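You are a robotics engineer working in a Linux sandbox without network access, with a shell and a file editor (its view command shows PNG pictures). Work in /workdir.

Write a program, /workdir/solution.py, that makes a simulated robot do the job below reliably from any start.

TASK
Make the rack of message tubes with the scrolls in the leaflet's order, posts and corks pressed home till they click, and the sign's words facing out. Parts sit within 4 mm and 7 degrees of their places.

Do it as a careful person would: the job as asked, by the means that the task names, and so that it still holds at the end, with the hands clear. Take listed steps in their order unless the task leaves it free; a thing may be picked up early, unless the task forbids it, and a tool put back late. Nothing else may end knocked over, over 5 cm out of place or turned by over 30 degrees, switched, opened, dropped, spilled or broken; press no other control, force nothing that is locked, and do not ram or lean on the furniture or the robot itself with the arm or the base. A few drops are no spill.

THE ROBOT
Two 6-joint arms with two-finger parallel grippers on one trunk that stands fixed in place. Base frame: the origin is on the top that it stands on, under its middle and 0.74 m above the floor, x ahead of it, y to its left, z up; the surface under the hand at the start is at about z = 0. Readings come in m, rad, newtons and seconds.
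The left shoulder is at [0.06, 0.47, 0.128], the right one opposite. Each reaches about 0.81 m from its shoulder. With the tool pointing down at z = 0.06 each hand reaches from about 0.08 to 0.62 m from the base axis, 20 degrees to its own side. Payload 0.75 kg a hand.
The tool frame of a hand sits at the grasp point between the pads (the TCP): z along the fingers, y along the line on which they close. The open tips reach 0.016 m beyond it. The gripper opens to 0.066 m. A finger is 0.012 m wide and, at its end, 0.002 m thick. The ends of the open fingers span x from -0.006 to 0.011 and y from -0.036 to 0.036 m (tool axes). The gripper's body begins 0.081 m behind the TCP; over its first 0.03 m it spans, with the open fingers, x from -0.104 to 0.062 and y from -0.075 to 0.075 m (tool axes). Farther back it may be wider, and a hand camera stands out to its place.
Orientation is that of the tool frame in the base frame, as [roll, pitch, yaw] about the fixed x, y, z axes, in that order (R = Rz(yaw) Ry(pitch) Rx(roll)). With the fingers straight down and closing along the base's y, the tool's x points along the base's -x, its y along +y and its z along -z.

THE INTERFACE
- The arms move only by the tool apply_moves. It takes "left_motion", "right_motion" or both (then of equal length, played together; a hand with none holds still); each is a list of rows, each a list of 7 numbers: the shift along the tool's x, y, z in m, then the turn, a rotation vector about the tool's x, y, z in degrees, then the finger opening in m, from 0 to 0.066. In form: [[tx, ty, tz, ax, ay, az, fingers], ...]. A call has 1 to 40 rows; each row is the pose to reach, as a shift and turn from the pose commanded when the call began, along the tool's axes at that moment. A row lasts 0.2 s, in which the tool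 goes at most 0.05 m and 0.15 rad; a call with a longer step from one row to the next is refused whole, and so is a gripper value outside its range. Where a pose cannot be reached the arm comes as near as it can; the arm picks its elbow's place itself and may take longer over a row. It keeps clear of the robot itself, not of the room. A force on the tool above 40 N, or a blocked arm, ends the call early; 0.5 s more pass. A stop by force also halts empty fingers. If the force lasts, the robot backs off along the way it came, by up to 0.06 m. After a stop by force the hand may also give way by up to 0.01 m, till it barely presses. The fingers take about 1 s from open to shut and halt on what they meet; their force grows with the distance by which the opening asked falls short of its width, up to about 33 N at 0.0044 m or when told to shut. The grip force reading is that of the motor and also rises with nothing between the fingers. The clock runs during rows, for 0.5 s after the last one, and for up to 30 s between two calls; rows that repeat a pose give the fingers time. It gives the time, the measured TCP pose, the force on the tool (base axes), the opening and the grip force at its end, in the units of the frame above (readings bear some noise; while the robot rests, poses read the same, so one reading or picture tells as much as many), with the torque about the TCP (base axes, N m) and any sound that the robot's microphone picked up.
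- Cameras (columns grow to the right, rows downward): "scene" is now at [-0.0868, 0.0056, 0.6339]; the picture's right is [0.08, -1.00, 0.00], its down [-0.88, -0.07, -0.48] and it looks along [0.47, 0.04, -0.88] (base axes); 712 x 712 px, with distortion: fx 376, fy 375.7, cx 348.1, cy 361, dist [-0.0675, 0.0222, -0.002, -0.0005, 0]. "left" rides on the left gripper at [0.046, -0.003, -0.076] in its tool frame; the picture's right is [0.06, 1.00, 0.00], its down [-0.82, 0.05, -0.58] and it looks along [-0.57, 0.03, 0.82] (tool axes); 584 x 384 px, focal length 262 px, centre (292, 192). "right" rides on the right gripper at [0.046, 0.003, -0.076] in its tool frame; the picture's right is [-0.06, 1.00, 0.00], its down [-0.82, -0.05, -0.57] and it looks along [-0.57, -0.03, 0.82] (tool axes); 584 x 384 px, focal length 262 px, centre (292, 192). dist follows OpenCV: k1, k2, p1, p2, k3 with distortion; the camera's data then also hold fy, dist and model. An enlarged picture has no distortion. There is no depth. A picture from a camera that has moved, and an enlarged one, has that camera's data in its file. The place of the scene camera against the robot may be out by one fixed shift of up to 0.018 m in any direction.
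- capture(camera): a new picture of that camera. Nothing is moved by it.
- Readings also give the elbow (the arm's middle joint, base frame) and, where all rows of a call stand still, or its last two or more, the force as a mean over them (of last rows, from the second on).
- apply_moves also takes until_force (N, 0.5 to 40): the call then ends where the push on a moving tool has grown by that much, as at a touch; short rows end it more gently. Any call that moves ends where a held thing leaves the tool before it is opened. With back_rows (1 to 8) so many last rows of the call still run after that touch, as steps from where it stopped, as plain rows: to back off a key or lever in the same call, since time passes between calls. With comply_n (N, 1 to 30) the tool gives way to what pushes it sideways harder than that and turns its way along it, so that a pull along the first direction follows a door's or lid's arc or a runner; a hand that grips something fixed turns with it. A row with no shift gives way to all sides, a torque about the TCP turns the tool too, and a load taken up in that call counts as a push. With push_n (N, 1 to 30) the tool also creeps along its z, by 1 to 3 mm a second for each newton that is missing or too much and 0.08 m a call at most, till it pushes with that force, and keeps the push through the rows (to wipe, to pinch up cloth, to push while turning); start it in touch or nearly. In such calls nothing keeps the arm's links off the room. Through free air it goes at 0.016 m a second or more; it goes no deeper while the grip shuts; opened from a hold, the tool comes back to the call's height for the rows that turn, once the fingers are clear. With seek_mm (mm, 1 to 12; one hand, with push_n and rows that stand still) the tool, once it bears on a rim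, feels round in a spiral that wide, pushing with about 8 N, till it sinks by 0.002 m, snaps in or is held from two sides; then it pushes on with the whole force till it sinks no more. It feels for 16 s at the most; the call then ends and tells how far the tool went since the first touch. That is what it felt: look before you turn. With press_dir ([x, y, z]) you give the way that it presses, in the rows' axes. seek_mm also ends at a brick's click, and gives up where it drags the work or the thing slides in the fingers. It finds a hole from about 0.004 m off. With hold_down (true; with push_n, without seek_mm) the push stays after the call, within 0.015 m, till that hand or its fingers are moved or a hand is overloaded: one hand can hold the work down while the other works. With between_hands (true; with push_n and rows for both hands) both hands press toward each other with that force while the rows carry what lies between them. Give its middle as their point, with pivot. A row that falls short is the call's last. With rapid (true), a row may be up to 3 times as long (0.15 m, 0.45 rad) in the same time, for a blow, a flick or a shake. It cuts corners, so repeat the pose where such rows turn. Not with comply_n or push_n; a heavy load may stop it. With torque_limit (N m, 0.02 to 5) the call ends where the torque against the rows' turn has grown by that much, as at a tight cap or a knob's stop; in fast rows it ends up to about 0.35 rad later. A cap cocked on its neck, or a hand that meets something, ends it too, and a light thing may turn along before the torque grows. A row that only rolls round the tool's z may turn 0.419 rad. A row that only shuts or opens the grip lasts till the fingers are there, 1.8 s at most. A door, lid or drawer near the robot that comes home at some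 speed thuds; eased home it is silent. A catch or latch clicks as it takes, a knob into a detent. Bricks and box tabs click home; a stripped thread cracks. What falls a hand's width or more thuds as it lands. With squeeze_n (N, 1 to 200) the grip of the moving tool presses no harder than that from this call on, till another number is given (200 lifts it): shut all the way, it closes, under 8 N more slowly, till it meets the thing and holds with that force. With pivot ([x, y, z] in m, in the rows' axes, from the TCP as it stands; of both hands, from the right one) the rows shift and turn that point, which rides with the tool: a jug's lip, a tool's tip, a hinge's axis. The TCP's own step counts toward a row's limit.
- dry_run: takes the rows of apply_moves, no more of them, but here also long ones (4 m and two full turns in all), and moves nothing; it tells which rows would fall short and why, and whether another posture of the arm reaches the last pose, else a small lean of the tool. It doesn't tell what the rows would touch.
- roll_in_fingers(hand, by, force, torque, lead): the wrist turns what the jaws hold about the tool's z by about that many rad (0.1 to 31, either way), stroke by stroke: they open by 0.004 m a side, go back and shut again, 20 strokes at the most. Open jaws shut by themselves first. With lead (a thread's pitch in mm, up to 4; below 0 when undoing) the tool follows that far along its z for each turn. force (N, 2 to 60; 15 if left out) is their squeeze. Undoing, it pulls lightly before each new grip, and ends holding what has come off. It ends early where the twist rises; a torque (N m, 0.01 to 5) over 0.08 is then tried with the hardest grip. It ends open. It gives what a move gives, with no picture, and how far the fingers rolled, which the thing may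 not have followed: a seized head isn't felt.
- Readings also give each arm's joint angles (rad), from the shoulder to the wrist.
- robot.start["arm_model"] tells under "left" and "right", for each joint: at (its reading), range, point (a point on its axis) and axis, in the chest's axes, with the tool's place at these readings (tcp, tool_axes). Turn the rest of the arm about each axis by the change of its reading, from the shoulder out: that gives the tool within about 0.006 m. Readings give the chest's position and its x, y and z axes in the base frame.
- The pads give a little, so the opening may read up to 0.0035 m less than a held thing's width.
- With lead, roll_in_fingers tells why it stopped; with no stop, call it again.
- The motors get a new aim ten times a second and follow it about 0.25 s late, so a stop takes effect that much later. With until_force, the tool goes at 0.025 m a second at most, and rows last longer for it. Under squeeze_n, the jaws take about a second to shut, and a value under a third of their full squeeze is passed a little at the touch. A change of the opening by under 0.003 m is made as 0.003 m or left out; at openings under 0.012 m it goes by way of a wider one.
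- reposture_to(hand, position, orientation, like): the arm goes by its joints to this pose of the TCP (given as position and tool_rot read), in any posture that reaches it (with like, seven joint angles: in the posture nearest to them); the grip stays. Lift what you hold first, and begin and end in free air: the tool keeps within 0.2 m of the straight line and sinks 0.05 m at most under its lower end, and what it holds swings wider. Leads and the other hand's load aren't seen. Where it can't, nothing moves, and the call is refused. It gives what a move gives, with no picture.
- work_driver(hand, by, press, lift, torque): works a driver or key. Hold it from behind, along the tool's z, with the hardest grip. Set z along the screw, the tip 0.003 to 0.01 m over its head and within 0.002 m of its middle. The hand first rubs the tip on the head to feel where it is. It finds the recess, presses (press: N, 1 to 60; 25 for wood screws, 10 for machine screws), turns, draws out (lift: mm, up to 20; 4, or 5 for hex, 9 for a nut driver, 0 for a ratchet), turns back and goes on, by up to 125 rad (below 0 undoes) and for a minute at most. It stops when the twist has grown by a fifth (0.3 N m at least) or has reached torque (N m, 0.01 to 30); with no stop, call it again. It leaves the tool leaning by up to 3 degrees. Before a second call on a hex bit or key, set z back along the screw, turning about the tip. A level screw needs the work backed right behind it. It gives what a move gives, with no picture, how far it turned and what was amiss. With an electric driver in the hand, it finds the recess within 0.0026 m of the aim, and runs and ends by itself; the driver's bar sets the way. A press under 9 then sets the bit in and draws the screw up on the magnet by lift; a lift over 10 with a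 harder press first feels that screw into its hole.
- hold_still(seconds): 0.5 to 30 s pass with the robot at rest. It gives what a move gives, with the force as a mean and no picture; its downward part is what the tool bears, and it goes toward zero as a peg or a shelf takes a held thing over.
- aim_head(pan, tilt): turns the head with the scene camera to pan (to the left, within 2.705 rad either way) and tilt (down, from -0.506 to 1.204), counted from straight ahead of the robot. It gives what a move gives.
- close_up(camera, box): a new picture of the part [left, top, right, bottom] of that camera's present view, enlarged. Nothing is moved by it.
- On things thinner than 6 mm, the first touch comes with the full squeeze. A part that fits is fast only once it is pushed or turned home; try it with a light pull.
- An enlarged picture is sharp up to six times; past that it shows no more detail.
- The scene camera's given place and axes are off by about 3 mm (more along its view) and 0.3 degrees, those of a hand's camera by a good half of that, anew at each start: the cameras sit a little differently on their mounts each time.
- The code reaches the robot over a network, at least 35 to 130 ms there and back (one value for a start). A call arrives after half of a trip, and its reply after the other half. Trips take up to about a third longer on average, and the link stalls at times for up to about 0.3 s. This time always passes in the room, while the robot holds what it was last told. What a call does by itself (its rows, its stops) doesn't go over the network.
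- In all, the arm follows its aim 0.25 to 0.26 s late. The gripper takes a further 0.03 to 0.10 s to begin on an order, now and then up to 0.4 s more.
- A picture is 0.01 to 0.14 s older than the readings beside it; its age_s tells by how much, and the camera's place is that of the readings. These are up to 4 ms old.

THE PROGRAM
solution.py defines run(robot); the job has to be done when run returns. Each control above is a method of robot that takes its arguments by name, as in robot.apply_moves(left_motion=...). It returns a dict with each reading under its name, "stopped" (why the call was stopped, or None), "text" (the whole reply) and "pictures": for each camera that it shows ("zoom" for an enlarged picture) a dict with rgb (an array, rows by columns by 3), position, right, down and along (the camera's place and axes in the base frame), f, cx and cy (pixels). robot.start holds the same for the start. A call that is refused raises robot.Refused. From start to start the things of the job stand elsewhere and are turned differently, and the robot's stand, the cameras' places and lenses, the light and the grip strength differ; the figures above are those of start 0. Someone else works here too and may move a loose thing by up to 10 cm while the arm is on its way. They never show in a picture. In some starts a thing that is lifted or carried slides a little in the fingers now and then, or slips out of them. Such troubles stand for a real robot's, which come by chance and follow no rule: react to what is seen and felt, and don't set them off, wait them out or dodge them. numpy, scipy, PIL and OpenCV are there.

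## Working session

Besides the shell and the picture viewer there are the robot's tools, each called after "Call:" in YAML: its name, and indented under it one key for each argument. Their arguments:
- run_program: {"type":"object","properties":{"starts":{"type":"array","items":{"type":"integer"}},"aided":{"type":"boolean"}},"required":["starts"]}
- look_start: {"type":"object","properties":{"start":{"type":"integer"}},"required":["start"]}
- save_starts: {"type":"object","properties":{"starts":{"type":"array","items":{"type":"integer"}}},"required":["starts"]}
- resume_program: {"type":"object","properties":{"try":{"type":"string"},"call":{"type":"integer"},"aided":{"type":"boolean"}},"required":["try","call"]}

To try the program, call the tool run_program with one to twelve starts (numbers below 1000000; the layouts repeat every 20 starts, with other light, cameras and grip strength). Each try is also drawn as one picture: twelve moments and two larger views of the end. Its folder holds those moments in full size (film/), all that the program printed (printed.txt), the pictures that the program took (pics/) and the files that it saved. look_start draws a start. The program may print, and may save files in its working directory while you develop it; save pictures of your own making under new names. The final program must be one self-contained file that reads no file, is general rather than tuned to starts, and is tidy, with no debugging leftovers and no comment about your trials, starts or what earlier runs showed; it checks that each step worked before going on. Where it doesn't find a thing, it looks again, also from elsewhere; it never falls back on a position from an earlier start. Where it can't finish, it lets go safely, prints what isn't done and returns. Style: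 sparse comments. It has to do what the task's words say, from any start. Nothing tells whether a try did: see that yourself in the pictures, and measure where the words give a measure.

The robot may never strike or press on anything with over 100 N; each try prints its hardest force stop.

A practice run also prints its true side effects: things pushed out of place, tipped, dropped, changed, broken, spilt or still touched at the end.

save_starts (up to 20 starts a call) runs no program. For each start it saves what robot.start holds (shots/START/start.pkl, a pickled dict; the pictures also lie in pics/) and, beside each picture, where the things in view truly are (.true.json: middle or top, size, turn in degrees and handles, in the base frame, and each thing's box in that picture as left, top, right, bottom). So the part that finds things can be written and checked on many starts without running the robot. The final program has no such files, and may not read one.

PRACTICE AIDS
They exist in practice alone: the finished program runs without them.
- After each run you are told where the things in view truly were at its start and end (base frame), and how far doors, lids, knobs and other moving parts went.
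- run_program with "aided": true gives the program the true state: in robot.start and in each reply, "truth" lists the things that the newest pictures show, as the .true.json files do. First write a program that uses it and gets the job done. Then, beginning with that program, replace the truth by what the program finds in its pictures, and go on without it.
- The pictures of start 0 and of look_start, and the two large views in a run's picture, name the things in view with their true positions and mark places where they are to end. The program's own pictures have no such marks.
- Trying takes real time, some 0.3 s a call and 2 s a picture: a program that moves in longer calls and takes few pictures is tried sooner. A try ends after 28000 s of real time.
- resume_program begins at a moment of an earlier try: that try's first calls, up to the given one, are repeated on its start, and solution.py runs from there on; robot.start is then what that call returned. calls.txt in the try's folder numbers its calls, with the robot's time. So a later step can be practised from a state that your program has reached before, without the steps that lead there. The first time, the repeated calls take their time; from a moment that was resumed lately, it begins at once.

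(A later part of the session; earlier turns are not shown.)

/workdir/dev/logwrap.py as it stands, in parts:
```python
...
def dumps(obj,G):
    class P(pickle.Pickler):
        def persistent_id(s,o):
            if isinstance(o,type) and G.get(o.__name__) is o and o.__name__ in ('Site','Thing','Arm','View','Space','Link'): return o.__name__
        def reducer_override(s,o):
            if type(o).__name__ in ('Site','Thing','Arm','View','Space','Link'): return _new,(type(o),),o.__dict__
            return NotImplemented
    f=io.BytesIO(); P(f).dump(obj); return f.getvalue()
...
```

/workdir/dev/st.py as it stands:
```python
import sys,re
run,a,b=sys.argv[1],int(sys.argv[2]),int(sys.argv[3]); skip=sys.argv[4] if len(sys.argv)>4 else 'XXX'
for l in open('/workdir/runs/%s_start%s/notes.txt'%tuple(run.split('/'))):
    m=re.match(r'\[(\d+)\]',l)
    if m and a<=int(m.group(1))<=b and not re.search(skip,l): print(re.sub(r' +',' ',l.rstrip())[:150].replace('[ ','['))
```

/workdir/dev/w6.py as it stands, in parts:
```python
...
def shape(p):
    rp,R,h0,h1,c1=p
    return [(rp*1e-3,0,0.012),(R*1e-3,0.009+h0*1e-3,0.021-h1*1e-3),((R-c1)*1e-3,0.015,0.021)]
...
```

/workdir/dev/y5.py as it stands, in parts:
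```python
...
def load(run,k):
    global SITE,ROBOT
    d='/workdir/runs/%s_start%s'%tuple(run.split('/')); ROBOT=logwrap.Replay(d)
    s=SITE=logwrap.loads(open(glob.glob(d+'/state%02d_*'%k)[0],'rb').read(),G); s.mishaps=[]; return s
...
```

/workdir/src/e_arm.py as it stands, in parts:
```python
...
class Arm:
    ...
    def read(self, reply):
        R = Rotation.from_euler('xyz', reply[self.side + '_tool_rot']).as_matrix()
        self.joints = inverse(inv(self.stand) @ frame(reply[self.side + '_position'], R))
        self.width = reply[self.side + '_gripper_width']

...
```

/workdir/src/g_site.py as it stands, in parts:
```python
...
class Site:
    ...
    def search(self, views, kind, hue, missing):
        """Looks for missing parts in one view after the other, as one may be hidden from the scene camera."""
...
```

```bash
cd /workdir; cat src/b_things.py; sed -n 1,120p src/a_geometry.py
```

```text
# ---------------------------------------------------------------- the things of the job

MAT_HALF, MAT_TOP = np.array([0.16, 0.40]), 0.010
GRID_PITCH, TABLE_END = 0.010, 0.605
ROW_X, POCKETS, STUDS = 0.008, np.arange(2, -3, -1) * 0.040, (0.110, -0.110)
SLOT_X = -0.026
BASE_HEIGHT, POCKET_DEPTH, SLOT_DEPTH = 0.016, 0.006, 0.006
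POST_BODY, SOCKET_RADIUS = 0.040, 0.0042

# A solid is (radius or box half sizes, bottom, top); a hole is (x, y, radius) in the top face.
SOLIDS = {
    'post': [(0.009, 0, POST_BODY), (0.004, POST_BODY, 0.050)],
    'tube': [(0.01275, 0, 0.085)],
    'cork': [(0.008, 0, 0.009), (0.0125, 0.009, 0.0205)],
    'scroll': [(0.0065, 0, 0.066)],
    'plate': [((0.022, 0.125), 0, 0.006)],
    'sign': [((0.0025, 0.040), 0, 0.030)],
    'base': [((0.036, 0.125), 0, BASE_HEIGHT)],
    'tube block': [((0.022, 0.125), 0, 0.016)],
    'scroll block': [((0.018, 0.115), 0, 0.022)],
    'leaflet': [((0.001, 0.2125), 0, 0.302)],
    'plate stand': [((0.015, 0.004), 0, 0.008)],
    'sign stand': [((0.012, 0.026), 0, 0.010)],
}
HOLES = {
    'plate': [(0, y, 0.0134) for y in POCKETS] + [(0, y, 0.005) for y in STUDS],
    'base': [(ROW_X, y, 0.0134) for y in POCKETS],
    'tube block': [(0, k * 0.050, 0.0135) for k in range(-2, 3)],
    'scroll block': [(0, k * 0.047, 0.0075) for k in range(-2, 3)],
}
TUBE_WALLS = [(0.01275, 0.002, 0.085), (0.010, 0.004, 0.085)]
ROUND = ('post', 'tube', 'cork', 'scroll')
UNLIKE_ENDS = ROUND[:3]
# The turns that leave a thing's outline nearly as it was.
FLIPS = {kind: frame([0, 0, z], turn(0, np.pi))
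         for kind, z in (('post', POST_BODY), ('tube', 0.085), ('cork', 0.0205), ('scroll', 0.066))}


class Thing:
    """A thing with its origin at its bottom; it moves along with its bearer, a hand or another thing."""
    surety, doubtful = 0.03, False

    def __init__(self, kind, pose, hue=None):
        self.kind, self.hue = kind, hue
        self.bearer, self.seat, self.riders = None, pose, []
        self.solids = SOLIDS[kind]
        self.length = self.solids[-1][2]
        self.radius = max(np.ravel(s[0])[0] for s in self.solids)

    @property
    def pose(self):
        return self.bearer.pose @ self.seat if self.bearer else self.seat

    @pose.setter
    def pose(self, T):
        self.seat = inv(self.bearer.pose) @ T if self.bearer else T

    def rest_on(self, bearer, pose):
        self.bearer = bearer
        self.pose = pose

    def at(self, x=0.0, y=0.0, z=0.0):
        return self.pose[:3] @ [x, y, z, 1]

    @property
    def middle(self):
        return self.at(z=self.length / 2)

    @property
    def standing(self):
        return self.pose[2, 2] > 0.9

    def hides(self, eye, points, grow=-0.0003):
        """Which of the points the thing hides from the eye."""
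        back = inv(self.pose)
        P = carry(back, points)
        d = carry(back, eye[None]) - P
        d = np.where(abs(d) < 1e-9, 1e-9, d)
        hidden = np.zeros(len(P), bool)
        for size, bottom, top in self.solids:
            spans = [((bottom - grow - P[:, 2]) / d[:, 2], (top + grow - P[:, 2]) / d[:, 2])]
            if self.kind in ROUND:
                a = (d[:, :2] ** 2).sum(1)
                b = (d[:, :2] * P[:, :2]).sum(1) / a
                s = np.sqrt(np.maximum(b * b - ((P[:, :2] ** 2).sum(1) - (size + grow) ** 2) / a, 0))
                spans.append((-b - s, -b + s))
            else:
                spans += [((-h - grow - P[:, k]) / d[:, k], (h + grow - P[:, k]) / d[:, k])
                          for k, h in enumerate(size)]
            spans = np.sort(spans, 1)
            hidden |= np.maximum(spans[:, 0].max(0), 0) < np.minimum(spans[:, 1].min(0), 1)
        return hidden

    def contour(self, eye, step=0.002):
        """The edges that show from the eye, in the thing's own frame."""
        e = carry(inv(self.pose), eye[None])[0]
        edges = [circle(*hole, self.length, step) for hole in HOLES.get(self.kind, [])]
        for size, bottom, top in TUBE_WALLS if self.kind == 'tube' else self.solids:
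            if self.kind in ROUND:
                spread = np.arccos(min(1, size / (norm(e[:2]) + 1e-9)))
                sides = [size * np.array([np.cos(a), np.sin(a)])
                         for a in np.arctan2(e[1], e[0]) + np.array([-spread, spread])]
                edges += [circle(0, 0, size, z, step) for z in (bottom, top)]
            else:
                sides = lattice([-1, 1], [-1, 1]) * size
                edges += [rectangle(0, 0, *size, z, 2 * step) for z in (bottom, top)]
            edges += [segment((*p, bottom), (*p, top), step) for p in sides]
        if self.kind == 'post':
            edges.append(circle(0, 0, SOCKET_RADIUS, 0, step / 2))
        if self.kind == 'base':
            edges.append(rectangle(SLOT_X, 0, 0.00275, 0.0405, self.length, 2 * step))
        edges = np.vstack(edges + [placed(t.seat, t.contour(eye, 2 * step)) for t in self.riders])
        if self.kind == 'tube':
            return edges
        return edges[~self.hides(eye, carry(self.pose, edges[:, :3]), -0.0001)]

    def corners(self):
        """Points whose hull is the thing, in its own frame."""
        rims = [circle(0, 0, size, z, 0.006) if self.kind in ROUND else rectangle(0, 0, *size, z, 0.008)
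                for size, *ends in self.solids for z in ends]
        return np.vstack(rims)[:, :3]

    def footprints(self):
        """Rows of x, y, yaw, half length, half width, corner radius, top."""
        if self.kind in ROUND and abs(self.pose[2, 2]) > 0.9:
            return [(*self.at(z=(bottom + top) / 2)[:2], 0, 0, 0, r, max(self.at(z=bottom)[2], self.at(z=top)[2]))
                    for r, bottom, top in self.solids]
        if self.kind == 'leaflet':
            yaw, half = np.arctan2(-self.pose[0, 1], self.pose[1, 1]), self.solids[0][0][1]
            return [(*(self.at(z=z)[:2] + [0.1, 0]), yaw, 0.1, half, 0, self.at(z=z + 0.03)[2])
                    for z in np.arange(0, self.length, 0.03)]
        P = carry(self.pose, self.corners())
        (x, y), (w, h), angle = cv2.minAreaRect(P[:, :2].astype('f4') * 1000)
        return [(x / 1000, y / 1000, angle * DEG, w / 2000, h / 2000, 0, P[:, 2].max())]


def lowest(thing, pose=None):
    return carry(thing.pose if pose is None else pose, thing.corners())[:, 2].min()


def hidden_by(things, eye, points, grow=-0.0003):
    hidden = np.zeros(len(points), bool)
    for thing in things:
        hidden |= thing.hides(eye, points, grow)
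    return hidden


def distances(footprints, points):
    """Distance of each point from the nearest of the upright columns."""
    nearest = np.full(points.shape[:-1], 1.0)
    lo, hi = points.reshape(-1, 3).min(0), points.reshape(-1, 3).max(0)
    for x, y, yaw, half_x, half_y, r, top in footprints:
        reach = np.hypot(half_x, half_y) + r + 0.04
        if top + 0.04 < lo[2] or (lo[:2] - reach > (x, y)).any() or (hi[:2] + reach < (x, y)).any():
            continue
        dx, dy = points[..., 0] - x, points[..., 1] - y
        c, s = np.cos(yaw), np.sin(yaw)
        u, v = abs(c * dx + s * dy) - half_x, abs(c * dy - s * dx) - half_y
        side = np.hypot(np.maximum(u, 0), np.maximum(v, 0)) + np.minimum(np.maximum(u, v), 0) - r
        above = points[..., 2] - top
        d = np.hypot(np.maximum(side, 0), np.maximum(above, 0)) + np.minimum(np.maximum(side, above), 0)
        nearest = np.minimum(nearest, d)
    return nearest


def floor_at(xy):
    return np.where((abs(xy[..., :2]) < MAT_HALF).all(-1), MAT_TOP, 0.0)


"""Builds the rack of message tubes that the leaflet shows.

All poses are in the frame of the cutting mat (origin on the table under its middle). The mat's
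printed grid tells where each camera truly is, and the hand cameras so calibrate the arms.
"""
import copy
import itertools

import cv2
import numpy as np
from numpy.linalg import inv, norm
from scipy.optimize import linear_sum_assignment
from scipy.spatial.transform import Rotation

UP = np.array([0.0, 0.0, 1.0])
DEG = np.pi / 180


class Setback(Exception):
    """Something didn't go as planned; a new look and a new try may mend it."""


class NoRoom(Setback):
    """The hand can't get at a thing in the planned way."""


class Trouble(Exception):
    """The job can't go on."""


# ---------------------------------------------------------------- geometry

def unit(v):
    return v / (norm(v, axis=-1, keepdims=True) + 1e-12)


def turn(axis, angle):
    angle = np.asarray(angle, float)
    i, j = (axis + 1) % 3, (axis + 2) % 3
    R = np.zeros(angle.shape + (3, 3))
    R[..., axis, axis] = 1
    R[..., i, i] = R[..., j, j] = np.cos(angle)
    R[..., j, i], R[..., i, j] = np.sin(angle), -np.sin(angle)
    return R


def rot(vector):
    return Rotation.from_rotvec(np.array(vector, float)).as_matrix()


def frame(p=(0, 0, 0), R=np.eye(3)):
    p = np.asarray(p, float)
    T = np.zeros(np.broadcast_shapes(p.shape[:-1], R.shape[:-2]) + (4, 4))
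    T[..., :3, :3], T[..., :3, 3], T[..., 3, 3] = R, p, 1
    return T


def nudged(T, x):
    return frame(T[..., :3, 3] + x[..., :3], rot(x[..., 3:6]) @ T[..., :3, :3])


def offset(A, B):
    """The nudge that takes pose B to pose A."""
    R = A[..., :3, :3] @ np.swapaxes(B[..., :3, :3], -1, -2)
    return np.concatenate([A[..., :3, 3] - B[..., :3, 3], Rotation.from_matrix(R).as_rotvec()], -1)


def lifted(T, dz):
    return frame(np.multiply.outer(dz, UP)) @ T


def levelled(T, z):
    return frame([*T[:2, 3], z], turn(2, np.arctan2(T[1, 0], T[0, 0])))


def carry(T, points):
    return points @ np.swapaxes(T[..., :3, :3], -1, -2) + T[..., None, :3, 3]


def lattice(*axes):
    return np.stack(np.meshgrid(*axes, indexing='ij'), -1).reshape(-1, len(axes))


def segment(a, b, step):
    """Edges are rows of a point and a direction."""
    a, b = np.array(a, float), np.array(b, float)
    n = max(2, int(norm(b - a) / step))
    return np.c_[a + (b - a) * (np.arange(n)[:, None] + 0.5) / n, np.tile(unit(b - a), (n, 1))]


def rectangle(x, y, half_x, half_y, z, step):
    corners = [(x + i * half_x, y + j * half_y, z) for i, j in ((-1, 1), (-1, -1), (1, -1), (1, 1))]
    return np.vstack([segment(corners[k - 1], corners[k], step) for k in range(4)])


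def circle(x, y, r, z, step):
    a = np.linspace(0, 2 * np.pi, max(8, int(2 * np.pi * r / step)), endpoint=False)
    return np.c_[x + r * np.cos(a), y + r * np.sin(a), z + 0 * a, -np.sin(a), np.cos(a), 0 * a]


def placed(T, edges):
    return np.c_[carry(T, edges[:, :3]), edges[:, 3:] @ T[:3, :3].T]


def solve(residual, prior, scale, x=None, rounds=4):
    """Robust least squares with a prior about zero; gives the solution and the data's information."""
    x = np.zeros(len(prior)) if x is None else x
    for _ in range(rounds):
        r = residual(x)
        J = np.stack([(residual(x + e * 1e-5) - r) / 1e-5 for e in np.eye(len(x))], 1)
        w = 1 / (1 + (r / scale) ** 2) ** 2 / scale ** 2
        info = J.T @ (J * w[:, None])
        x = x - np.linalg.solve(info + prior, J.T @ (w * r) + prior @ x)
    return x, info


def weights(*sigmas):
    return np.diag(1 / np.hstack(sigmas) ** 2)
```

```bash
cd /workdir; cat dev/devtail.py; python3 dev/st.py 024/41 600 680 'xxxx' | cut -c1-220 | head -80
```

```text
import sys,os,time,pickle,traceback,functools; sys.path.insert(0,'/workdir/dev')
import logwrap
np.set_printoptions(precision=1,suppress=True,linewidth=200)
QUIET=[]; IMG={}; ROBOT=None; LOG=[]; SITE=None
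def calls(): return len(ROBOT.log)-1 if isinstance(ROBOT,logwrap.Rec) else ROBOT.i
def note(*a):
    t='[%d] '%calls()+' '.join('%.3g'%x if isinstance(x,(float,np.floating)) else str(x) for x in a)
    if isinstance(ROBOT,logwrap.Rec): open('notes.txt','a').write(t+'\n')
    else: LOG.append(t)
def picture(view,things,col=(255,0,0)):
    img=IMG.get(id(view.rgb),(0,None))[1]
    for t in things: img=logwrap.draw(view,placed(t.pose,visible_edges(view,t,SITE.things if SITE and t.bearer not in SITE.arms else [])[0]),col,img=img)
    if len(IMG)>6: IMG.pop(next(iter(IMG)))
    IMG[id(view.rgb)]=view.rgb,img; d='' if isinstance(ROBOT,logwrap.Rec) else '/workdir/v/'
    cv2.imwrite(d+'o%04d%s.jpg'%(calls(),'s'*(view.rgb.shape[1]!=584)),(view.rgb if img is None else img)[:,:,::-1],[1,92])
def wrap(robot):
    global ROBOT
    ROBOT=robot if isinstance(robot,logwrap.Replay) else logwrap.Rec(robot); return ROBOT
def hook(owner,name):
    def deco(f):
        old=owner[name] if isinstance(owner,dict) else getattr(owner,name)
        new=lambda *a,**k: f(old,*a,**k)
        if isinstance(owner,dict): owner[name]=new
        else: setattr(owner,name,new)
    return deco
G=globals()
@hook(G,'refit')
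def _(old,thing,views,others,prior,reach):
    c=frame([0,0,thing.length/2]); b=thing.pose@c; r=old(thing,views,others,prior,reach)
    note('  fit',thing.kind,'r%d'%(reach*1e3),offset(thing.pose@c,b)*1e3,r,'' if getattr(views[0],'located',1) else 'unlocated')
    for v in views:
        if reach<.01 and not QUIET: picture(v,[thing],(255,255,0) if thing.bearer in SITE.arms else (255,0,0))
    return r
@hook(Arm,'peck')
def _(old,s,goal,*a):
    old(s,goal,*a); note('  peck',-s.error(goal,s.held.seat[:3,3] if s.held else np.zeros(3))*1e3,'push %.1f'%s.push)
@hook(G,'enter')
def _(old,arm,*a,**k):
    note('ENTER',arm.held.kind,arm.side,'tilt',tilt(arm.pose)); r=old(arm,*a,**k); note('ENTERED',int(r)); return r
@hook(G,'let_go')
def _(old,site,arm,b,pose):
    note('LETGO',arm.held.kind,(arm.held.at()-pose[:3,3])*1e3); old(site,arm,b,pose)
@hook(Arm,'sink')
def _(old,s,goal,about,*a):
    n=calls(); r=old(s,goal,about,*a); note('  sink',calls()-n,-s.error(goal,about)*1e3,'push %.1f'%s.push,s.robot.heard); return r
@hook(Arm,'bear')
def _(old,s,f,about,*a):
    old(s,f,about,*a); note('   bear',f,-s.error(a[0],about)*1e3,'F',ROBOT.log[-1][2][s.side+'_ft_force'] if isinstance(ROBOT,logwrap.Rec) else '',s.robot.heard)
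@hook(Arm,'grip')
def _(old,s,*a,**k):
    old(s,*a,**k); note('  grip',a[0]*1e3,s.width*1e3)
def tilt(T): return round(np.arccos(-T[2,2])/DEG)
@hook(G,'plan')
def _(old,site,things,goal,*a,**k):
    t=time.process_time(); r=old(site,things,goal,*a,**k)
    if r[1]: note('PLAN',r[1].kind,'cost',r[0],r[2].side,'from',r[1].middle*1e3,'up %.1f'%r[1].pose[2,2],'pitch',round(np.arctan2(-r[3][0,2],-r[3][2,2])/DEG),'goal' if r[4] is goal else (r[4][:3,3]*1e3,round(r[4][2,2])),'cpu %.1f'%(time.process_time()-t))
    else: note('PLAN none',things[0].kind)
    return r
@hook(Site,'survey')
def _(old,s,*a):
    QUIET.append(1)
    try: r=old(s,*a)
    finally: QUIET.pop()
    note('SURVEY',' '.join('%s%s:%.2f'%(t.kind[0],(t.middle*1e3).round().astype(int),t.score) for t in s.things if t.kind in ROUND and not t.bearer and hasattr(t,'score'))); picture(s.scene,s.things); return r
@hook(Site,'in_order')
def _(old,s,h):
    r=old(s,h); note('ORDER',[[tuple(x) for x in h].index(x) for x in r],np.array(r).ravel()*100); return r
@hook(G,'withdraw')
def _(old,s):
    note('RECOVER'); return old(s)
@hook(G,'inspect')
def _(old,s,part,y):
    r=old(s,part,y); note('INSPECT',part.kind,int(r[0]),r[1]*1e3); return r
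@hook(G,'refit_ends')
def _(old,t,*a):
    z=t.pose[:3,2].copy(); s=t.surety; r=old(t,*a)
    if t.surety!=s: note('ENDS',t.kind,'up %.1f'%t.pose[2,2],s,t.surety,'FLIPPED'*int(z@t.pose[:3,2]<0))
    return r
@hook(Site,'__init__')
def _(old,s,*a):
    global SITE; SITE=s; old(s,*a)
@hook(Setback,'__init__')
def _(old,s,*a):
    old(s,*a); note('SETBACK',*a)
def dump(site,k):
    L=site.robot; keep=L.robot,L.start,getattr(site,'scene',None); L.robot=L.start=site.scene=None
    try: open('state%02d_%d.pkl'%(k,calls()),'wb').write(logwrap.dumps(site,G))
    finally:
        L.robot,L.start,site.scene=keep
STEP=[0]
@hook(G,'persist')
def _(old,site,action,*a):
    if isinstance(ROBOT,logwrap.Rec): dump(site,STEP[0]); ROBOT.save()
    note('STEP',STEP[0],*a[:2]); STEP[0]+=1
    return old(site,action,*a)
@hook(G,'run')
def _(old,robot):
    global SITE
    robot=wrap(robot)
    try:
        if os.path.exists('/workdir/dev/resume.txt') and robot.start['t']>1:
            f=[l for l in open('/workdir/dev/resume.txt').read().split() if abs(pickle.load(open(os.path.dirname(l)+'/log.pkl','rb'))[int(l[:-4].split('_')[-1])][2]['t']-robot.start['t'])<.2][0]
            site=SITE=logwrap.loads(open(f,'rb').read(),G); site.robot.robot=robot; STEP[0]=int(os.path.basename(f)[5:7])
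            for step in list(steps(site))[STEP[0]:]: persist(site,*step)
            retire(site)
        else: old(robot)
    except Trouble as e: print('not done',e)
    except logwrap.Done: raise
    except Exception as e: note(traceback.format_exc()); print('CRASH',repr(e)[:200])
    finally: robot.save()
[600] bear 13 [0.4 -1.4 -1.1 -8.1 -2.7 1.9] F [4.2, 6.2, 18.5]
[601] bear 16 [-0.5 -2.2 -1.9 -13.7 3. 2.7] F [1.4, 2.9, 21.4] snap
[604] grip 35 35
[604] STEP 20 sign 0
[604] PLAN sign cost 33.2 right from [-95. -239.7 25. ] up 1.0 pitch -12 goal cpu 0.0
[607] fit sign r7 [0.2 -0.1 -0.2 0.2 -0.2 -2.5] 0.96
[610] sink 1 [-1.2 -0.7 -1.1 -5.3 5.3 -1.3] push -1.0 snap
[611] grip 0 3.9
[616] fit sign r4 [-0.3 -0. -0.2 -6.5 -0.6 0.3] 0.816
[616] fit sign r12 [-0. -0. 0.3 -10.2 0.2 -1.5] 0.807
[616] fit base r5 [0.1 -0.1 -0. -0.4 -0.6 -0.3] 0.554
[616] ENTER sign right tilt 15
[617] peck [0.5 -0.2 -0.2 0.1 0.3 -0.7] push -0.3
[618] peck [0.6 0.4 0. 0.3 -1.6 -1.5] push -0.7
[619] peck [1.3 -0.7 2.6 4.4 -2.3 -4.1] push 2.9
[620] sink 1 [0.6 0.2 2.1 7.6 -3.9 -1.6] push 4.8 snap
[621] peck [0.6 -0. 2.5 4.7 -6.1 1.7] push 3.4
[621] sink 0 [-0.2 0. 3.5 4.7 -6.1 3. ] push 3.4 snap
[622] peck [1.4 0.4 1.7 5.6 -5.1 -2.3] push 1.7
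[623] sink 1 [0.9 0.1 2.2 5.6 -5.1 -1.8] push 3.1 snap
[624] peck [0.6 -0. 2.2 3.7 -5.3 -2.8] push 2.7
[625] sink 1 [0.3 0.3 2.5 3.7 -6.2 -2. ] push 4.4 snap
[625] ENTERED 0
[629] fit sign r4 [-0. -0.5 0.5 -4.6 -1.2 0.3] 0.793
[629] fit sign r12 [-0.2 -0.3 1.5 -40.1 0.9 -6.1] 0.81
[629] fit base r5 [0. 0.2 0.1 -0.5 -0.4 -0.3] 0.562
[629] ENTER sign right tilt 15
[630] peck [0.8 -0.3 0.6 2.8 -2.4 2.6] push 1.3
[631] peck [-1.2 1. 0.6 2.9 -2.4 -0.6] push 1.1
[632] peck [1.1 0.5 1.6 6.7 -0.1 -3.1] push 1.2
[633] sink 1 [0.8 0.3 2.1 7.8 -1.9 -4.3] push 3.1 snap
[634] peck [2.4 -0. 2.2 6.9 -3. 0.2] push 1.7
[635] sink 1 [2.9 -0.6 3.2 7.1 -4.9 0. ] push 4.1 snap
[636] peck [-0.3 0.9 2.3 6.3 -7. -0.6] push 3.3
[636] sink 0 [-1.3 1.3 3.3 6.3 -7. -0.4] push 3.3 snap
[637] peck [1.6 0.2 1.7 5. -4.1 -0.1] push 1.4
[638] sink 1 [0.6 -0.7 2.3 5.9 -3. 1.5] push 3.1 snap
[638] ENTERED 0
[642] fit sign r4 [-0. -0.3 0.2 -1.9 0.6 0.5] 0.786
[642] fit sign r12 [-0.2 -0.2 1.6 -40.3 1.1 -6.1] 0.81
[642] fit base r5 [-0.1 0. 0.2 -0.4 -0.5 -0.2] 0.537
[642] ENTER sign right tilt 15
[643] peck [1.2 -0.4 -0.1 -2.1 -2.8 -1. ] push -0.7
[644] peck [-0.5 -0.1 -0.1 -1.2 -1.8 -4.4] push 0.4
[645] peck [1.5 0.7 2.7 3.2 -6.3 0.1] push 1.1
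[647] sink 2 [2.3 1.7 2.2 5.4 -8. 1.9] push 5.0 snap
[648] peck [-0.6 1.2 1.7 3. -3.3 -2.8] push 1.1
[649] sink 1 [-2.1 1.8 2.7 5.1 -4.1 -0.3] push 3.2 snap
[650] peck [1.4 0.3 1.2 3. -3.3 1.2] push 0.5
[654] sink 4 [1.4 -0.5 -0.2 4.2 -6.2 0.3] push 3.2 snap
[654] ENTERED 1
[657] sink 2 [0.3 0.8 5.4 -0.5 6.8 -0.5] push 3.7 snap
[657] LETGO sign [1.3 0.5 1.1]
[659] grip 12.5 12
[662] fit base r5 [4.6 1.4 0.2 -0.4 1.2 16.6] 0.606
[662] INSPECT sign 1 0
[662] RECOVER
```

```bash
cd /workdir; cat dev/pics.py dev/summ.py; ls runs/024_start41 | head -30; ls runs/024_start41/pics | tail -12
```

```text
import cv2,sys,glob
sys.path.insert(0,'/workdir/dev'); import logwrap
ims=[]
for a in sys.argv[1:]:
    d,ns=a.split(':'); d=glob.glob('/workdir/runs/%s_start%s'%tuple(d.split('/')))[0]; fs=sorted(glob.glob(d+'/o*.jpg'))
    for n in ns.split(','):
        f=fs[int(n)] if n[0]=='-' else d+'/o%04d%s.jpg'%(int(n.rstrip('s')),'s'*n.endswith('s'))
        im=cv2.imread(f)[:,:,::-1]
        if im.shape[:2]==(384,584): im=im[:,100:484]
        if im.shape[1]<800: im=cv2.resize(im,(400,400),interpolation=cv2.INTER_AREA)
        ims.append(im)
logwrap.show(ims,min(4,len(ims)) if ims[0].shape[1]<800 else 1)
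import sys,glob,re,pickle,numpy as np
for d in sorted(glob.glob('/workdir/runs/%s_start*'%sys.argv[1]),key=lambda d:int(d.split('start')[1])):
    try: L=open(d+'/notes.txt').read().splitlines()
    except: print(d,'no notes'); continue
    out=[]; step=''; pecks={}; plans={}
    for l in L:
        w=l.split()
        if len(w)<2 or w[0][0]!='[': continue
        if w[1]=='STEP': step=w[2]+(w[3] if len(w)>3 else 'x')
        if w[1]=='ENTERED' and w[2]=='0': pecks[step]=pecks.get(step,0)+1
        if w[1]=='PLAN': plans[step]=plans.get(step,0)+1
        if w[1] in('SETBACK','NOTE') or w[1]=='PLAN' and w[2]=='none': out.append(w[0]+step+':'+' '.join(w[1+(w[1]!='PLAN'):])[:75])
        if w[1]=='ORDER' and '[1, 4, 0, 3, 2]' not in l: out.append(l)
        if w[1]=='INSPECT' and (float(w[3])<.35 or abs(float(w[4]))>(3.5 if w[2] in('cork','post') else 2)): out.append(w[0]+step+' insp '+' '.join(w[3:]))
    print(d.split('/')[-1],'last',step,L[-1].split()[0],'misses',{k:v for k,v in pecks.items() },'plans',{k:v for k,v in plans.items() if v>1+('post' in k) or 'x' in k})
    for o in out[:int(sys.argv[2]) if len(sys.argv)>2 else 8]: print('     ',o)
calls.txt
film
film.png
log.pkl
notes.txt
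o0040s.jpg
o0045.jpg
o0054.jpg
o0054s.jpg
o0062.jpg
o0071.jpg
o0071s.jpg
o0079.jpg
o0088.jpg
o0088s.jpg
o0102.jpg
o0111.jpg
o0111s.jpg
o0128.jpg
o0137.jpg
o0137s.jpg
o0145.jpg
o0154.jpg
o0154s.jpg
o0165.jpg
o0165s.jpg
o0169.jpg
o0178.jpg
o0178s.jpg
o0192.jpg
680_right.json
680_right.png
681_zoom.json
681_zoom.png
693_right.json
693_right.png
694_zoom.json
694_zoom.png
714_right.json
714_right.png
715_zoom.json
715_zoom.png
```

```bash
cd /workdir; export OMP_NUM_THREADS=1 OPENBLAS_NUM_THREADS=1; python3 - <<'E'
import cv2,numpy as np
d='runs/024_start41/'
a=cv2.imread(d+'o0642.jpg'); b=cv2.imread(d+'o0642s.jpg'); c=cv2.imread(d+'o0662.jpg'); e=cv2.imread(d+'o0662s.jpg')
print(a.shape,b.shape)
r=lambda i:cv2.resize(i,(int(i.shape[1]*576/i.shape[0]),576),interpolation=cv2.INTER_CUBIC)
im=np.vstack([np.hstack([r(a),r(b)])[:, :1450],np.hstack([r(c),r(e)])[:, :1450]])
cv2.imwrite('v/a.png',im)
E
```

```text
(384, 584, 3) (712, 712, 3)
```

View /workdir/v/a.png

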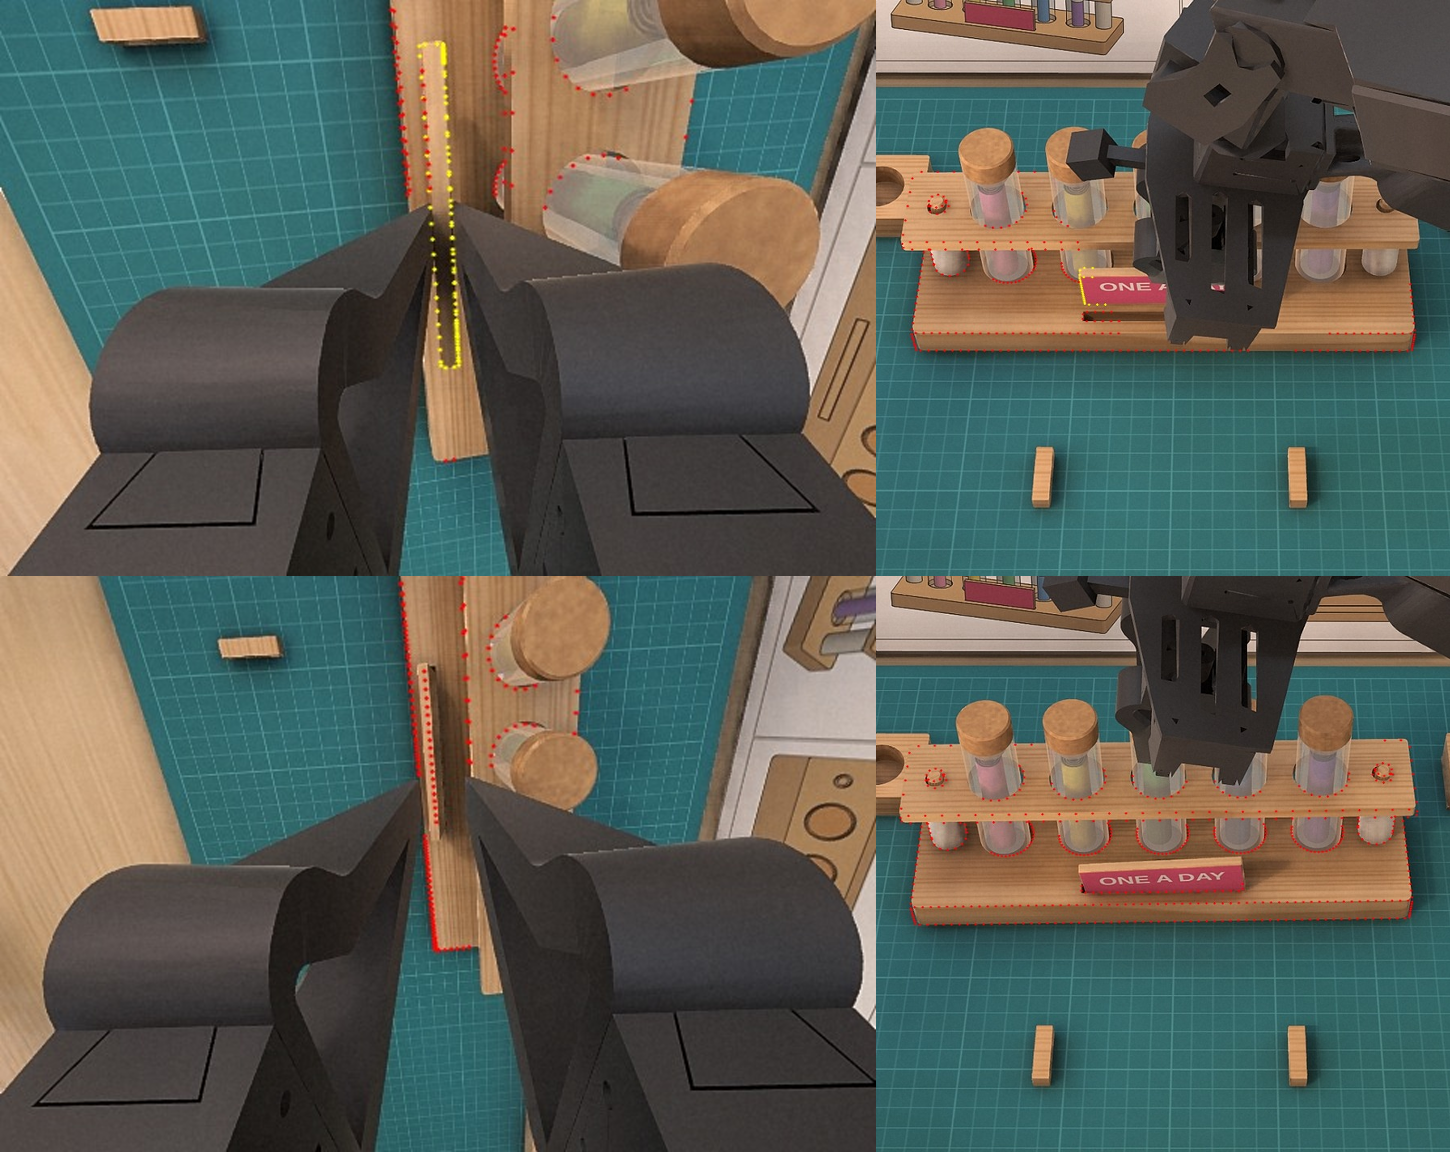

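```bash
cd /workdir; python3 - <<'E'
import glob,re
for d in sorted(glob.glob('runs/02[0-4]_start*')):
    try: L=open(d+'/notes.txt').read().splitlines()
    except: continue
    i=[k for k,l in enumerate(L) if 'STEP' in l and 'sign' in l]
    if not i: continue
    L=L[i[0]:]
    pe=sum(' peck ' in l for l in L); en=[l for l in L if 'ENTER ' in l]
    j=[k for k,l in enumerate(L) if 'ENTERED 1' in l]
    if not j: print(d,'none'); continue
    T=L[j[-1]:]
    print(d[5:],en[0].split()[3],en[0].split()[-1],'pecks',pe-2*len(en),'slides',sum('sink' in l for l in T),'|',[l.split('sign')[1] for l in T if 'LETGO' in l][0],[l.split('r5')[1] for l in T if 'fit base r5' in l][:1],[l.split('sign')[1] for l in T if 'INSPECT' in l])
E
```

```text
runs/020_start10 none
runs/020_start11 none
021_start12 right 15 pecks 2 slides 1 |  [-0.3  0.9 -0.3] [' [3.9 1.2 0.1 0.2 2.6 9.6] 0.654 '] [' 1 0.173']
022_start13 right 9 pecks 1 slides 1 |  [ 0.6  0.5 -0.5] [' [ 2.1  0.1  0.3 -0.7  1.6 -6.2] 0.59 '] [' 1 0']
022_start16 right 9 pecks 2 slides 1 |  [-0.3  1.8  0. ] [' [2.3 0.2 0.2 1.3 1.6 0.9] 0.616 '] [' 1 0.352']
runs/023_start21 none
runs/023_start29 none
023_start34 right 9 pecks 2 slides 1 |  [-0.3  0.2 -0.7] [' [1.7 0.1 0.5 1.3 2.3 1.3] 0.608 '] [' 1 0.526']
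runs/023_start37 none
runs/023_start38 none
024_start40 right 15 pecks 2 slides 1 |  [0.2 0.9 0.7] [' [ 3.6  0.5  0.1 -0.7  1.9  8.5] 0.616 '] [' 1 0']
024_start41 right 15 pecks 11 slides 1 |  [1.3 0.5 1.1] [' [ 4.6  1.4  0.2 -0.4  1.2 16.6] 0.606 '] [' 1 0']
024_start42 right 14 pecks 1 slides 1 |  [ 1.1 -0.4 -0.4] [' [ 4.5  0.8  0.1 -0.7  1.3 14.8] 0.634 '] [' 1 0']
024_start43 right 15 pecks 1 slides 1 |  [ 0.6 -0.6  0.5] [' [ 2.5  0.   0.4  0.3  2.3 10.3] 0.652 '] [' 1 0']
024_start44 right 15 pecks 2 slides 1 |  [ 0.4  1.5 -0.6] [' [4.3 2.1 0.6 1.  2.5 8.9] 0.655 '] [' 1 0']
024_start45 right 15 pecks 2 slides 1 |  [-0.   0.3 -0.2] [' [ 2.2 -0.   0.1 -0.8  1.4  8.5] 0.621 '] [' 1 0.369']
024_start46 right 15 pecks 2 slides 1 |  [ 0.2 -0.   1.3] [' [ 4.2  0.8  0.2  0.7  2.  13.6] 0.636 '] [' 1 0']
024_start47 right 14 pecks 1 slides 1 |  [ 0.8 -0.6 -0.2] [' [ 2.1 -0.1  0.6 -1.5  2.1  9.1] 0.654 '] [' 1 0']
```

```bash
cd /workdir; sed -n 1,75p src/f_plan.py
```

```text
# ---------------------------------------------------------------- planning

# The height on a thing that is gripped, and the tool's z at which that point lies.
GRIP_POINT = {'post': (0.029, 0.008), 'tube': (0.074, 0.007), 'cork': (0.0165, 0.0115), 'scroll': (0.059, 0.009),
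              'plate': (0.003, 0.0125), 'sign': (0.027, 0.0135)}
# The height that is gripped where the fingers come from the thing's foot.
FOOT_GRIP = {'post': 0.020, 'tube': 0.011, 'cork': 0.012, 'scroll': 0.020}
OPENING = {'post': 0.028, 'tube': 0.035, 'cork': 0.035, 'scroll': 0.024, 'plate': 0.056, 'sign': 0.0125}
PAD_X = 0.003
PITCHES = np.array([-180, -150, -135, -120, -90, -55, -45, -35, -25, -12, 0, 12, 22, 32, 42, 52, 60, 90, 120, 135, 150]) * DEG
TRANSFER_COST = 2.5
# With the elbow straighter than this, the joints' friction reads as a force that may stop the arm.
STRETCHED = 0.8
# By how much the middle of a route may go up, and in toward the shoulder.
DETOURS = ((0, 0), (0.02, 0), (0.04, 0.03), (0.06, 0.07), (0.08, 0.12), (0.10, 0.2), (0.02, -0.04), (0.05, -0.08))


def holds_for(kind):
    """Poses of a thing in the tool frame; at pitch 0 the fingers point at its top."""
    height, depth = GRIP_POINT[kind]
    if kind in ROUND:
        shallow = max(depth, FINGER_TIP - 0.35 * SOLIDS[kind][0][0] - 0.001)
        grips = [(FOOT_GRIP[kind] if abs(p) > 2 else height, shallow if abs(p) > 0.5 else depth, turn(1, np.pi + p))
                 for p in PITCHES]
    else:
        grips = [(height, depth, turn(1, np.pi + p) @ turn(2, s * np.pi / 2)) for p in PITCHES[7:14] for s in (1, -1)]
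    return np.array([frame([PAD_X, 0, z], R) @ frame([0, 0, -h]) for h, z, R in grips])


def pokes_for(kind):
    """Poses of a thing in the tool frame that have the lowest corner of the shut fingers on its top."""
    turns = holds_for(kind)[:, :3, :3]
    turns = turns[turns[:, 2, 2] < -0.8]
    tips = lattice([PAD_X], [0], [FINGER_TIP]) - np.outer(np.sign(turns[:, 0, 2].round(3)), [0.005, 0, 0])
    return frame(tips, turns) @ frame([0, 0, -SOLIDS[kind][-1][2]])


def spins(kind, pose):
    """The poses that look the same as this one."""
    if kind not in ROUND:
        return pose @ frame(R=turn(2, np.array([0, np.pi] if kind == 'plate' else [0])))
    if abs(pose[2, 2]) > 0.9:
        return pose @ frame(R=turn(2, np.arange(36) * 10 * DEG))
    level = unit(np.cross(UP, pose[:3, 2]))
    flat = frame(pose[:3, 3], np.c_[np.cross(level, pose[:3, 2]), level, pose[:3, 2]])
    return flat @ frame(R=turn(2, np.add.outer([0, 180], [0, -12, 12, -25, 25]).ravel() * DEG))


def end_on(holds):
    """The cost of holds in which the hand's camera looks along the thing, and so can't tell where its foot is."""
    return 4 * np.exp(-(norm(np.cross(holds[:, :3, 2], [-0.48, 0, 0.88]), axis=1) / 0.3) ** 2)


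class Space:
    """What the grippers must keep off, the tool poses that have failed, and the height that clears the parts."""

    def __init__(self, things, fixed, mishaps):
        self.mishaps = mishaps
        self.footprints = fixed + [row for t in things for row in t.footprints()]
        self.clear = 0.022 + max([0.06] + [row[-1] for t in things if t.kind != 'leaflet' for row in t.footprints()])

    def hover(self, tools, low=1.0):
        """Raises the tool poses till the fingers and the lowest point of their load clear the parts."""
        return lifted(tools, np.maximum(self.clear - np.minimum(low, tools[..., 2, 3] - 0.018), 0.02))

    def rate(self, arms, thing, pose, holds, care=1.0):
        """For each arm and hold, the cost of coming straight down to the thing at that pose, and the best tool pose."""
        tools = spins(thing.kind, pose) @ inv(holds)[:, None]
        hovers = self.hover(tools, lowest(thing, pose))
        cost = []
        for arm in arms:
            q, above = arm.joints_for(tools), arm.joints_for(hovers)
            ok = arm.reaches(q) & arm.reaches(above) & (abs(q - above).max(-1) < 1.2) & (tools[..., 2, 2] < -0.45)
            strain = 0.6 * q[..., 3] ** 2 + 0.04 * q[..., 5] ** 2 + np.exp((STRETCHED - above[..., 2]) / 0.1)
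            turning = 0.04 * ((tools - arm.pose)[..., :3, :3] ** 2).sum((-1, -2))
```

```bash
cd /workdir; python3 - <<'E'
import pickle,glob,numpy as np
L=pickle.load(open('runs/024_start41/log.pkl','rb'))
print(len(L)); 
for e in L[:2]: print(type(e), e[0], list(e[2].keys()))
t=L[0][2]['truth']; print(type(t)); 
import json; print(json.dumps(t)[:2500])
E
```

```text
667
<class 'tuple'> start ['stopped', 'text', 't', 'left_position', 'left_tool_rot', 'left_ft_force', 'left_wrist_torque', 'left_gripper_width', 'left_gripper_force', 'left_joint angles', 'left_elbow', 'right_position', 'right_tool_rot', 'right_ft_force', 'right_wrist_torque', 'right_gripper_width', 'right_gripper_force', 'right_joint angles', 'right_elbow', 'chest position', 'chest axes', 'head pan, tilt', 'truth', 'pictures', 'arm_model']
<class 'tuple'> reposture_to ['stopped', 'text', 't', 'left_position', 'left_tool_rot', 'left_ft_force', 'left_wrist_torque', 'left_gripper_width', 'left_gripper_force', 'left_joint angles', 'left_elbow', 'right_position', 'right_tool_rot', 'right_ft_force', 'right_wrist_torque', 'right_gripper_width', 'right_gripper_force', 'right_joint angles', 'right_elbow', 'chest position', 'chest axes', 'head pan, tilt', 'pictures']
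<class 'list'>
[{"name": "rack top plate", "centre": [0.27, 0.015, 0.021], "size": [0.25, 0.044, 0.006], "yaw": -90.0, "tilt": 0, "foot_top_z": [0.018, 0.024]}, {"name": "message tube", "centre": [0.371, 0.306, 0.053], "size": [0.026, 0.024, 0.085], "yaw": -169.0, "tilt": 0, "foot_top_z": [0.01, 0.095]}, {"name": "pink message scroll", "centre": [0.437, -0.292, 0.046], "size": [0.013, 0.013, 0.066], "yaw": -90.0, "tilt": 0, "foot_top_z": [0.013, 0.079]}, {"name": "message tube", "centre": [0.489, 0.397, 0.053], "size": [0.026, 0.024, 0.085], "yaw": 82.0, "tilt": 0, "foot_top_z": [0.01, 0.095]}, {"name": "yellow message scroll", "centre": [0.437, -0.151, 0.046], "size": [0.013, 0.013, 0.066], "yaw": -90.0, "tilt": 0, "foot_top_z": [0.013, 0.079]}, {"name": "message tube", "centre": [0.351, 0.247, 0.053], "size": [0.026, 0.024, 0.085], "yaw": 26.0, "tilt": 0, "foot_top_z": [0.01, 0.095]}, {"name": "green message scroll", "centre": [0.437, -0.339, 0.046], "size": [0.013, 0.013, 0.066], "yaw": -90.0, "tilt": 0, "foot_top_z": [0.013, 0.079]}, {"name": "message tube", "centre": [0.483, 0.153, 0.053], "size": [0.026, 0.024, 0.085], "yaw": 164.0, "tilt": 0, "foot_top_z": [0.01, 0.095]}, {"name": "blue message scroll", "centre": [0.437, -0.198, 0.046], "size": [0.013, 0.013, 0.066], "yaw": -90.0, "tilt": 0, "foot_top_z": [0.013, 0.079]}, {"name": "message tube", "centre": [0.5, 0.091, 0.053], "size": [0.026, 0.024, 0.085], "yaw": 12.0, "tilt": 0, "foot_top_z": [0.01, 0.095]}, {"name": "purple message scroll", "centre": [0.437, -0.245, 0.046], "size": [0.013, 0.013, 0.066], "yaw": -90.0, "tilt": 0, "foot_top_z": [0.013, 0.079]}, {"name": "rack sign", "centre": [0.27, -0.225, 0.025], "size": [0.08, 0.005, 0.03], "yaw": -90.0, "tilt": 0, "foot_top_z": [0.01, 0.04]}, {"name": "rack post",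 "centre": [0.277, 0.167, 0.019], "size": [0.018, 0.018, 0.05], "yaw": 40.0, "tilt": 90, "foot_top_z": [0.01, 0.028]}, {"name": "rack post", "centre": [0.268, 0.212, 0.019], "size": [0.018, 0.018, 0.05], "yaw": 153.0, "tilt": 90, "foot_top_z": [0.01, 0.028]}, {"name": "cork stopper", "centre": [0.501, 0.347, 0.021], "size": [0.026, 0.025, 0.021], "yaw": 47.0, "tilt": 0, "foot_top_z": [0.01, 0.031]}, {"name": "cork stopper", "centre": [0.351, 0.386, 0.021], "size": [0.026, 0.025, 0.021], "yaw": 54.0, "tilt": 0, "foot_top_z": [0.01, 0.031]}]
```

```bash
cd /workdir; python3 - <<'E'
import pickle,glob,numpy as np,json
L=pickle.load(open('runs/024_start41/log.pkl','rb'))
print(set(t['name'] for e in L if 'truth' in e[2] for t in e[2]['truth']))
print(set(k for e in L if 'truth' in e[2] for t in e[2]['truth'] for k in t))
E
ls start0 start0/pics; grep -c "" runs/024_start41/printed.txt; python3 - <<'E'
import glob,re,numpy as np
for d in sorted(glob.glob('/workdir/runs/024_start*')):
    tot=np.zeros(6); out=[]; step=''; acc={}
    for l in open(d+'/notes.txt'):
        if 'STEP' in l: step=(l.split()+['x'])[3]
        m=re.search(r'fit base r\d+ \[(.*?)\]',l)
        if m and step!='x':
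            v=np.array(m.group(1).split(),float); tot+=v; acc[step]=acc.get(step,0)+v
    print(d[-2:],tot[[0,1,5]].round(1),{k:v[[0,1,5]].round(1).tolist() for k,v in acc.items()})
E
```

```text
{'purple message scroll', 'message tube', 'yellow message scroll', 'green message scroll', 'cork stopper', 'rack sign', 'rack post', 'rack top plate', 'blue message scroll', 'pink message scroll'}
{'centre', 'yaw', 'size', 'name', 'foot_top_z', 'tilt'}
start0:
pics

start0/pics:
000_left.json
000_left.png
000_right.json
000_right.png
000_scene.json
000_scene.png
0
40 [2.6 3.6 4.7] {'post': [0.1, 0.8, 1.9], 'plate': [-0.9, 2.5, -5.7], 'tube': [-0.4, -0.1, -1.2], 'scroll': [0.5, 0.0, 1.6], 'cork': [-0.0, -0.1, -0.4], 'sign': [3.3, 0.5, 8.5]}
41 [ 3.5  6.6 17.6] {'post': [-0.2, 0.8, 0.7], 'plate': [-0.7, 3.1, 0.4], 'tube': [-0.1, 0.9, -1.1], 'scroll': [-0.2, 0.0, 1.5], 'cork': [0.1, 0.3, 0.3], 'sign': [4.6, 1.5, 15.8]}
42 [ 4.2  1.5 10.7] {'post': [-0.3, 1.0, 2.9], 'plate': [-0.6, -0.5, -6.4], 'tube': [0.1, -0.2, -0.0], 'scroll': [0.2, 0.1, -0.0], 'cork': [0.3, 0.3, -1.2], 'sign': [4.5, 0.8, 15.4]}
43 [ 3.2 -0.4 11.3] {'post': [-0.2, 0.4, 0.2], 'plate': [-0.1, 0.3, 0.2], 'tube': [0.8, -1.1, 0.5], 'scroll': [0.0, 0.0, 0.8], 'cork': [0.1, 0.0, 0.1], 'sign': [2.6, 0.0, 9.5]}
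44 [ 2.   3.  17.9] {'post': [-1.0, 1.4, 8.8], 'plate': [-0.8, -0.5, -1.5], 'tube': [-0.4, 0.0, 0.9], 'scroll': [-0.3, 0.1, 0.9], 'cork': [0.2, 0.1, -0.8], 'sign': [4.3, 1.9, 9.6]}
45 [1.4 2.2 6.6] {'post': [0.0, 0.6, 0.6], 'plate': [-0.8, 0.1, -4.1], 'tube': [0.1, 1.6, 1.3], 'scroll': [-0.1, -0.1, -0.3], 'cork': [0.0, 0.0, 0.2], 'sign': [2.2, 0.0, 8.9]}
46 [ 2.4  0.5 13.3] {'post': [-0.2, 0.6, 2.7], 'plate': [-0.7, -0.8, -4.7], 'tube': [0.0, 0.0, 2.3], 'scroll': [-0.2, 0.0, -1.3], 'cork': [-0.5, 0.0, -0.2], 'sign': [4.0, 0.7, 14.5]}
47 [1.9 0.1 5.3] {'post': [-0.4, 0.7, 2.7], 'plate': [-0.9, -0.7, -7.1], 'tube': [0.3, 0.1, 0.1], 'scroll': [0.1, 0.0, 0.5], 'cork': [0.7, 0.1, -1.1], 'sign': [2.1, -0.1, 10.2]}
```

View /workdir/runs/024_start41/film.png

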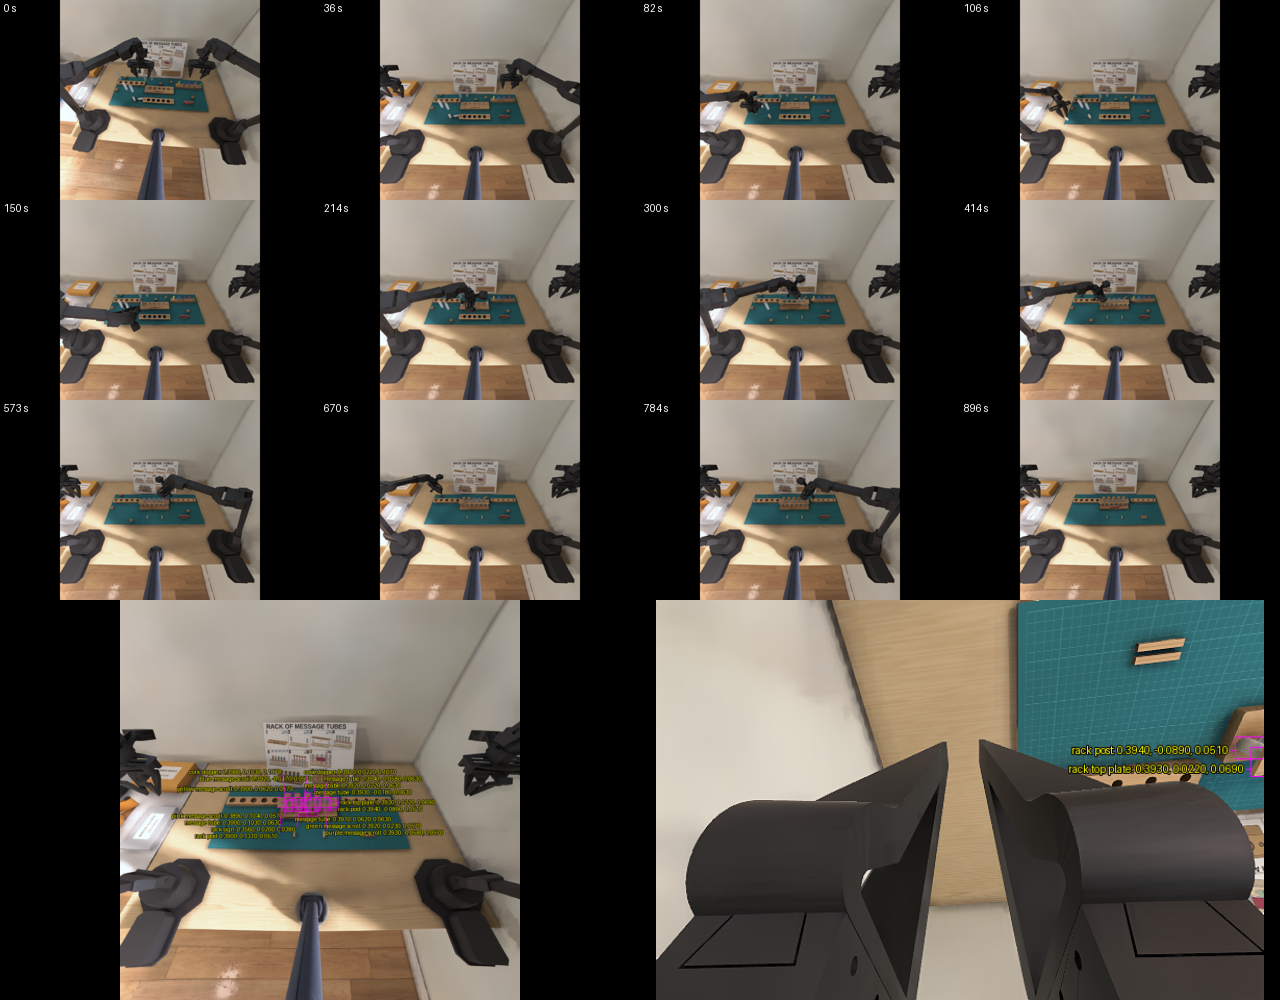

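```bash
cd /workdir; ls runs/024_start41/film; python3 - <<'E'
import cv2,numpy as np
ims=[]
for s in (41,43):
    f=cv2.imread('runs/024_start%d/film.png'%s)
    a=cv2.resize(f[700:800,1184:1264],None,fx=6,fy=6,interpolation=cv2.INTER_CUBIC)
    b=cv2.resize(f[780:840,265:350],None,fx=10,fy=10,interpolation=cv2.INTER_CUBIC)
    ims.append(np.hstack([a,b]))
cv2.imwrite('v/a.png',np.vstack(ims))
E
```

```text
00_0s.png
01_36s.png
02_82s.png
03_106s.png
04_150s.png
05_214s.png
06_300s.png
07_414s.png
08_573s.png
09_670s.png
10_784s.png
11_896s.png
```

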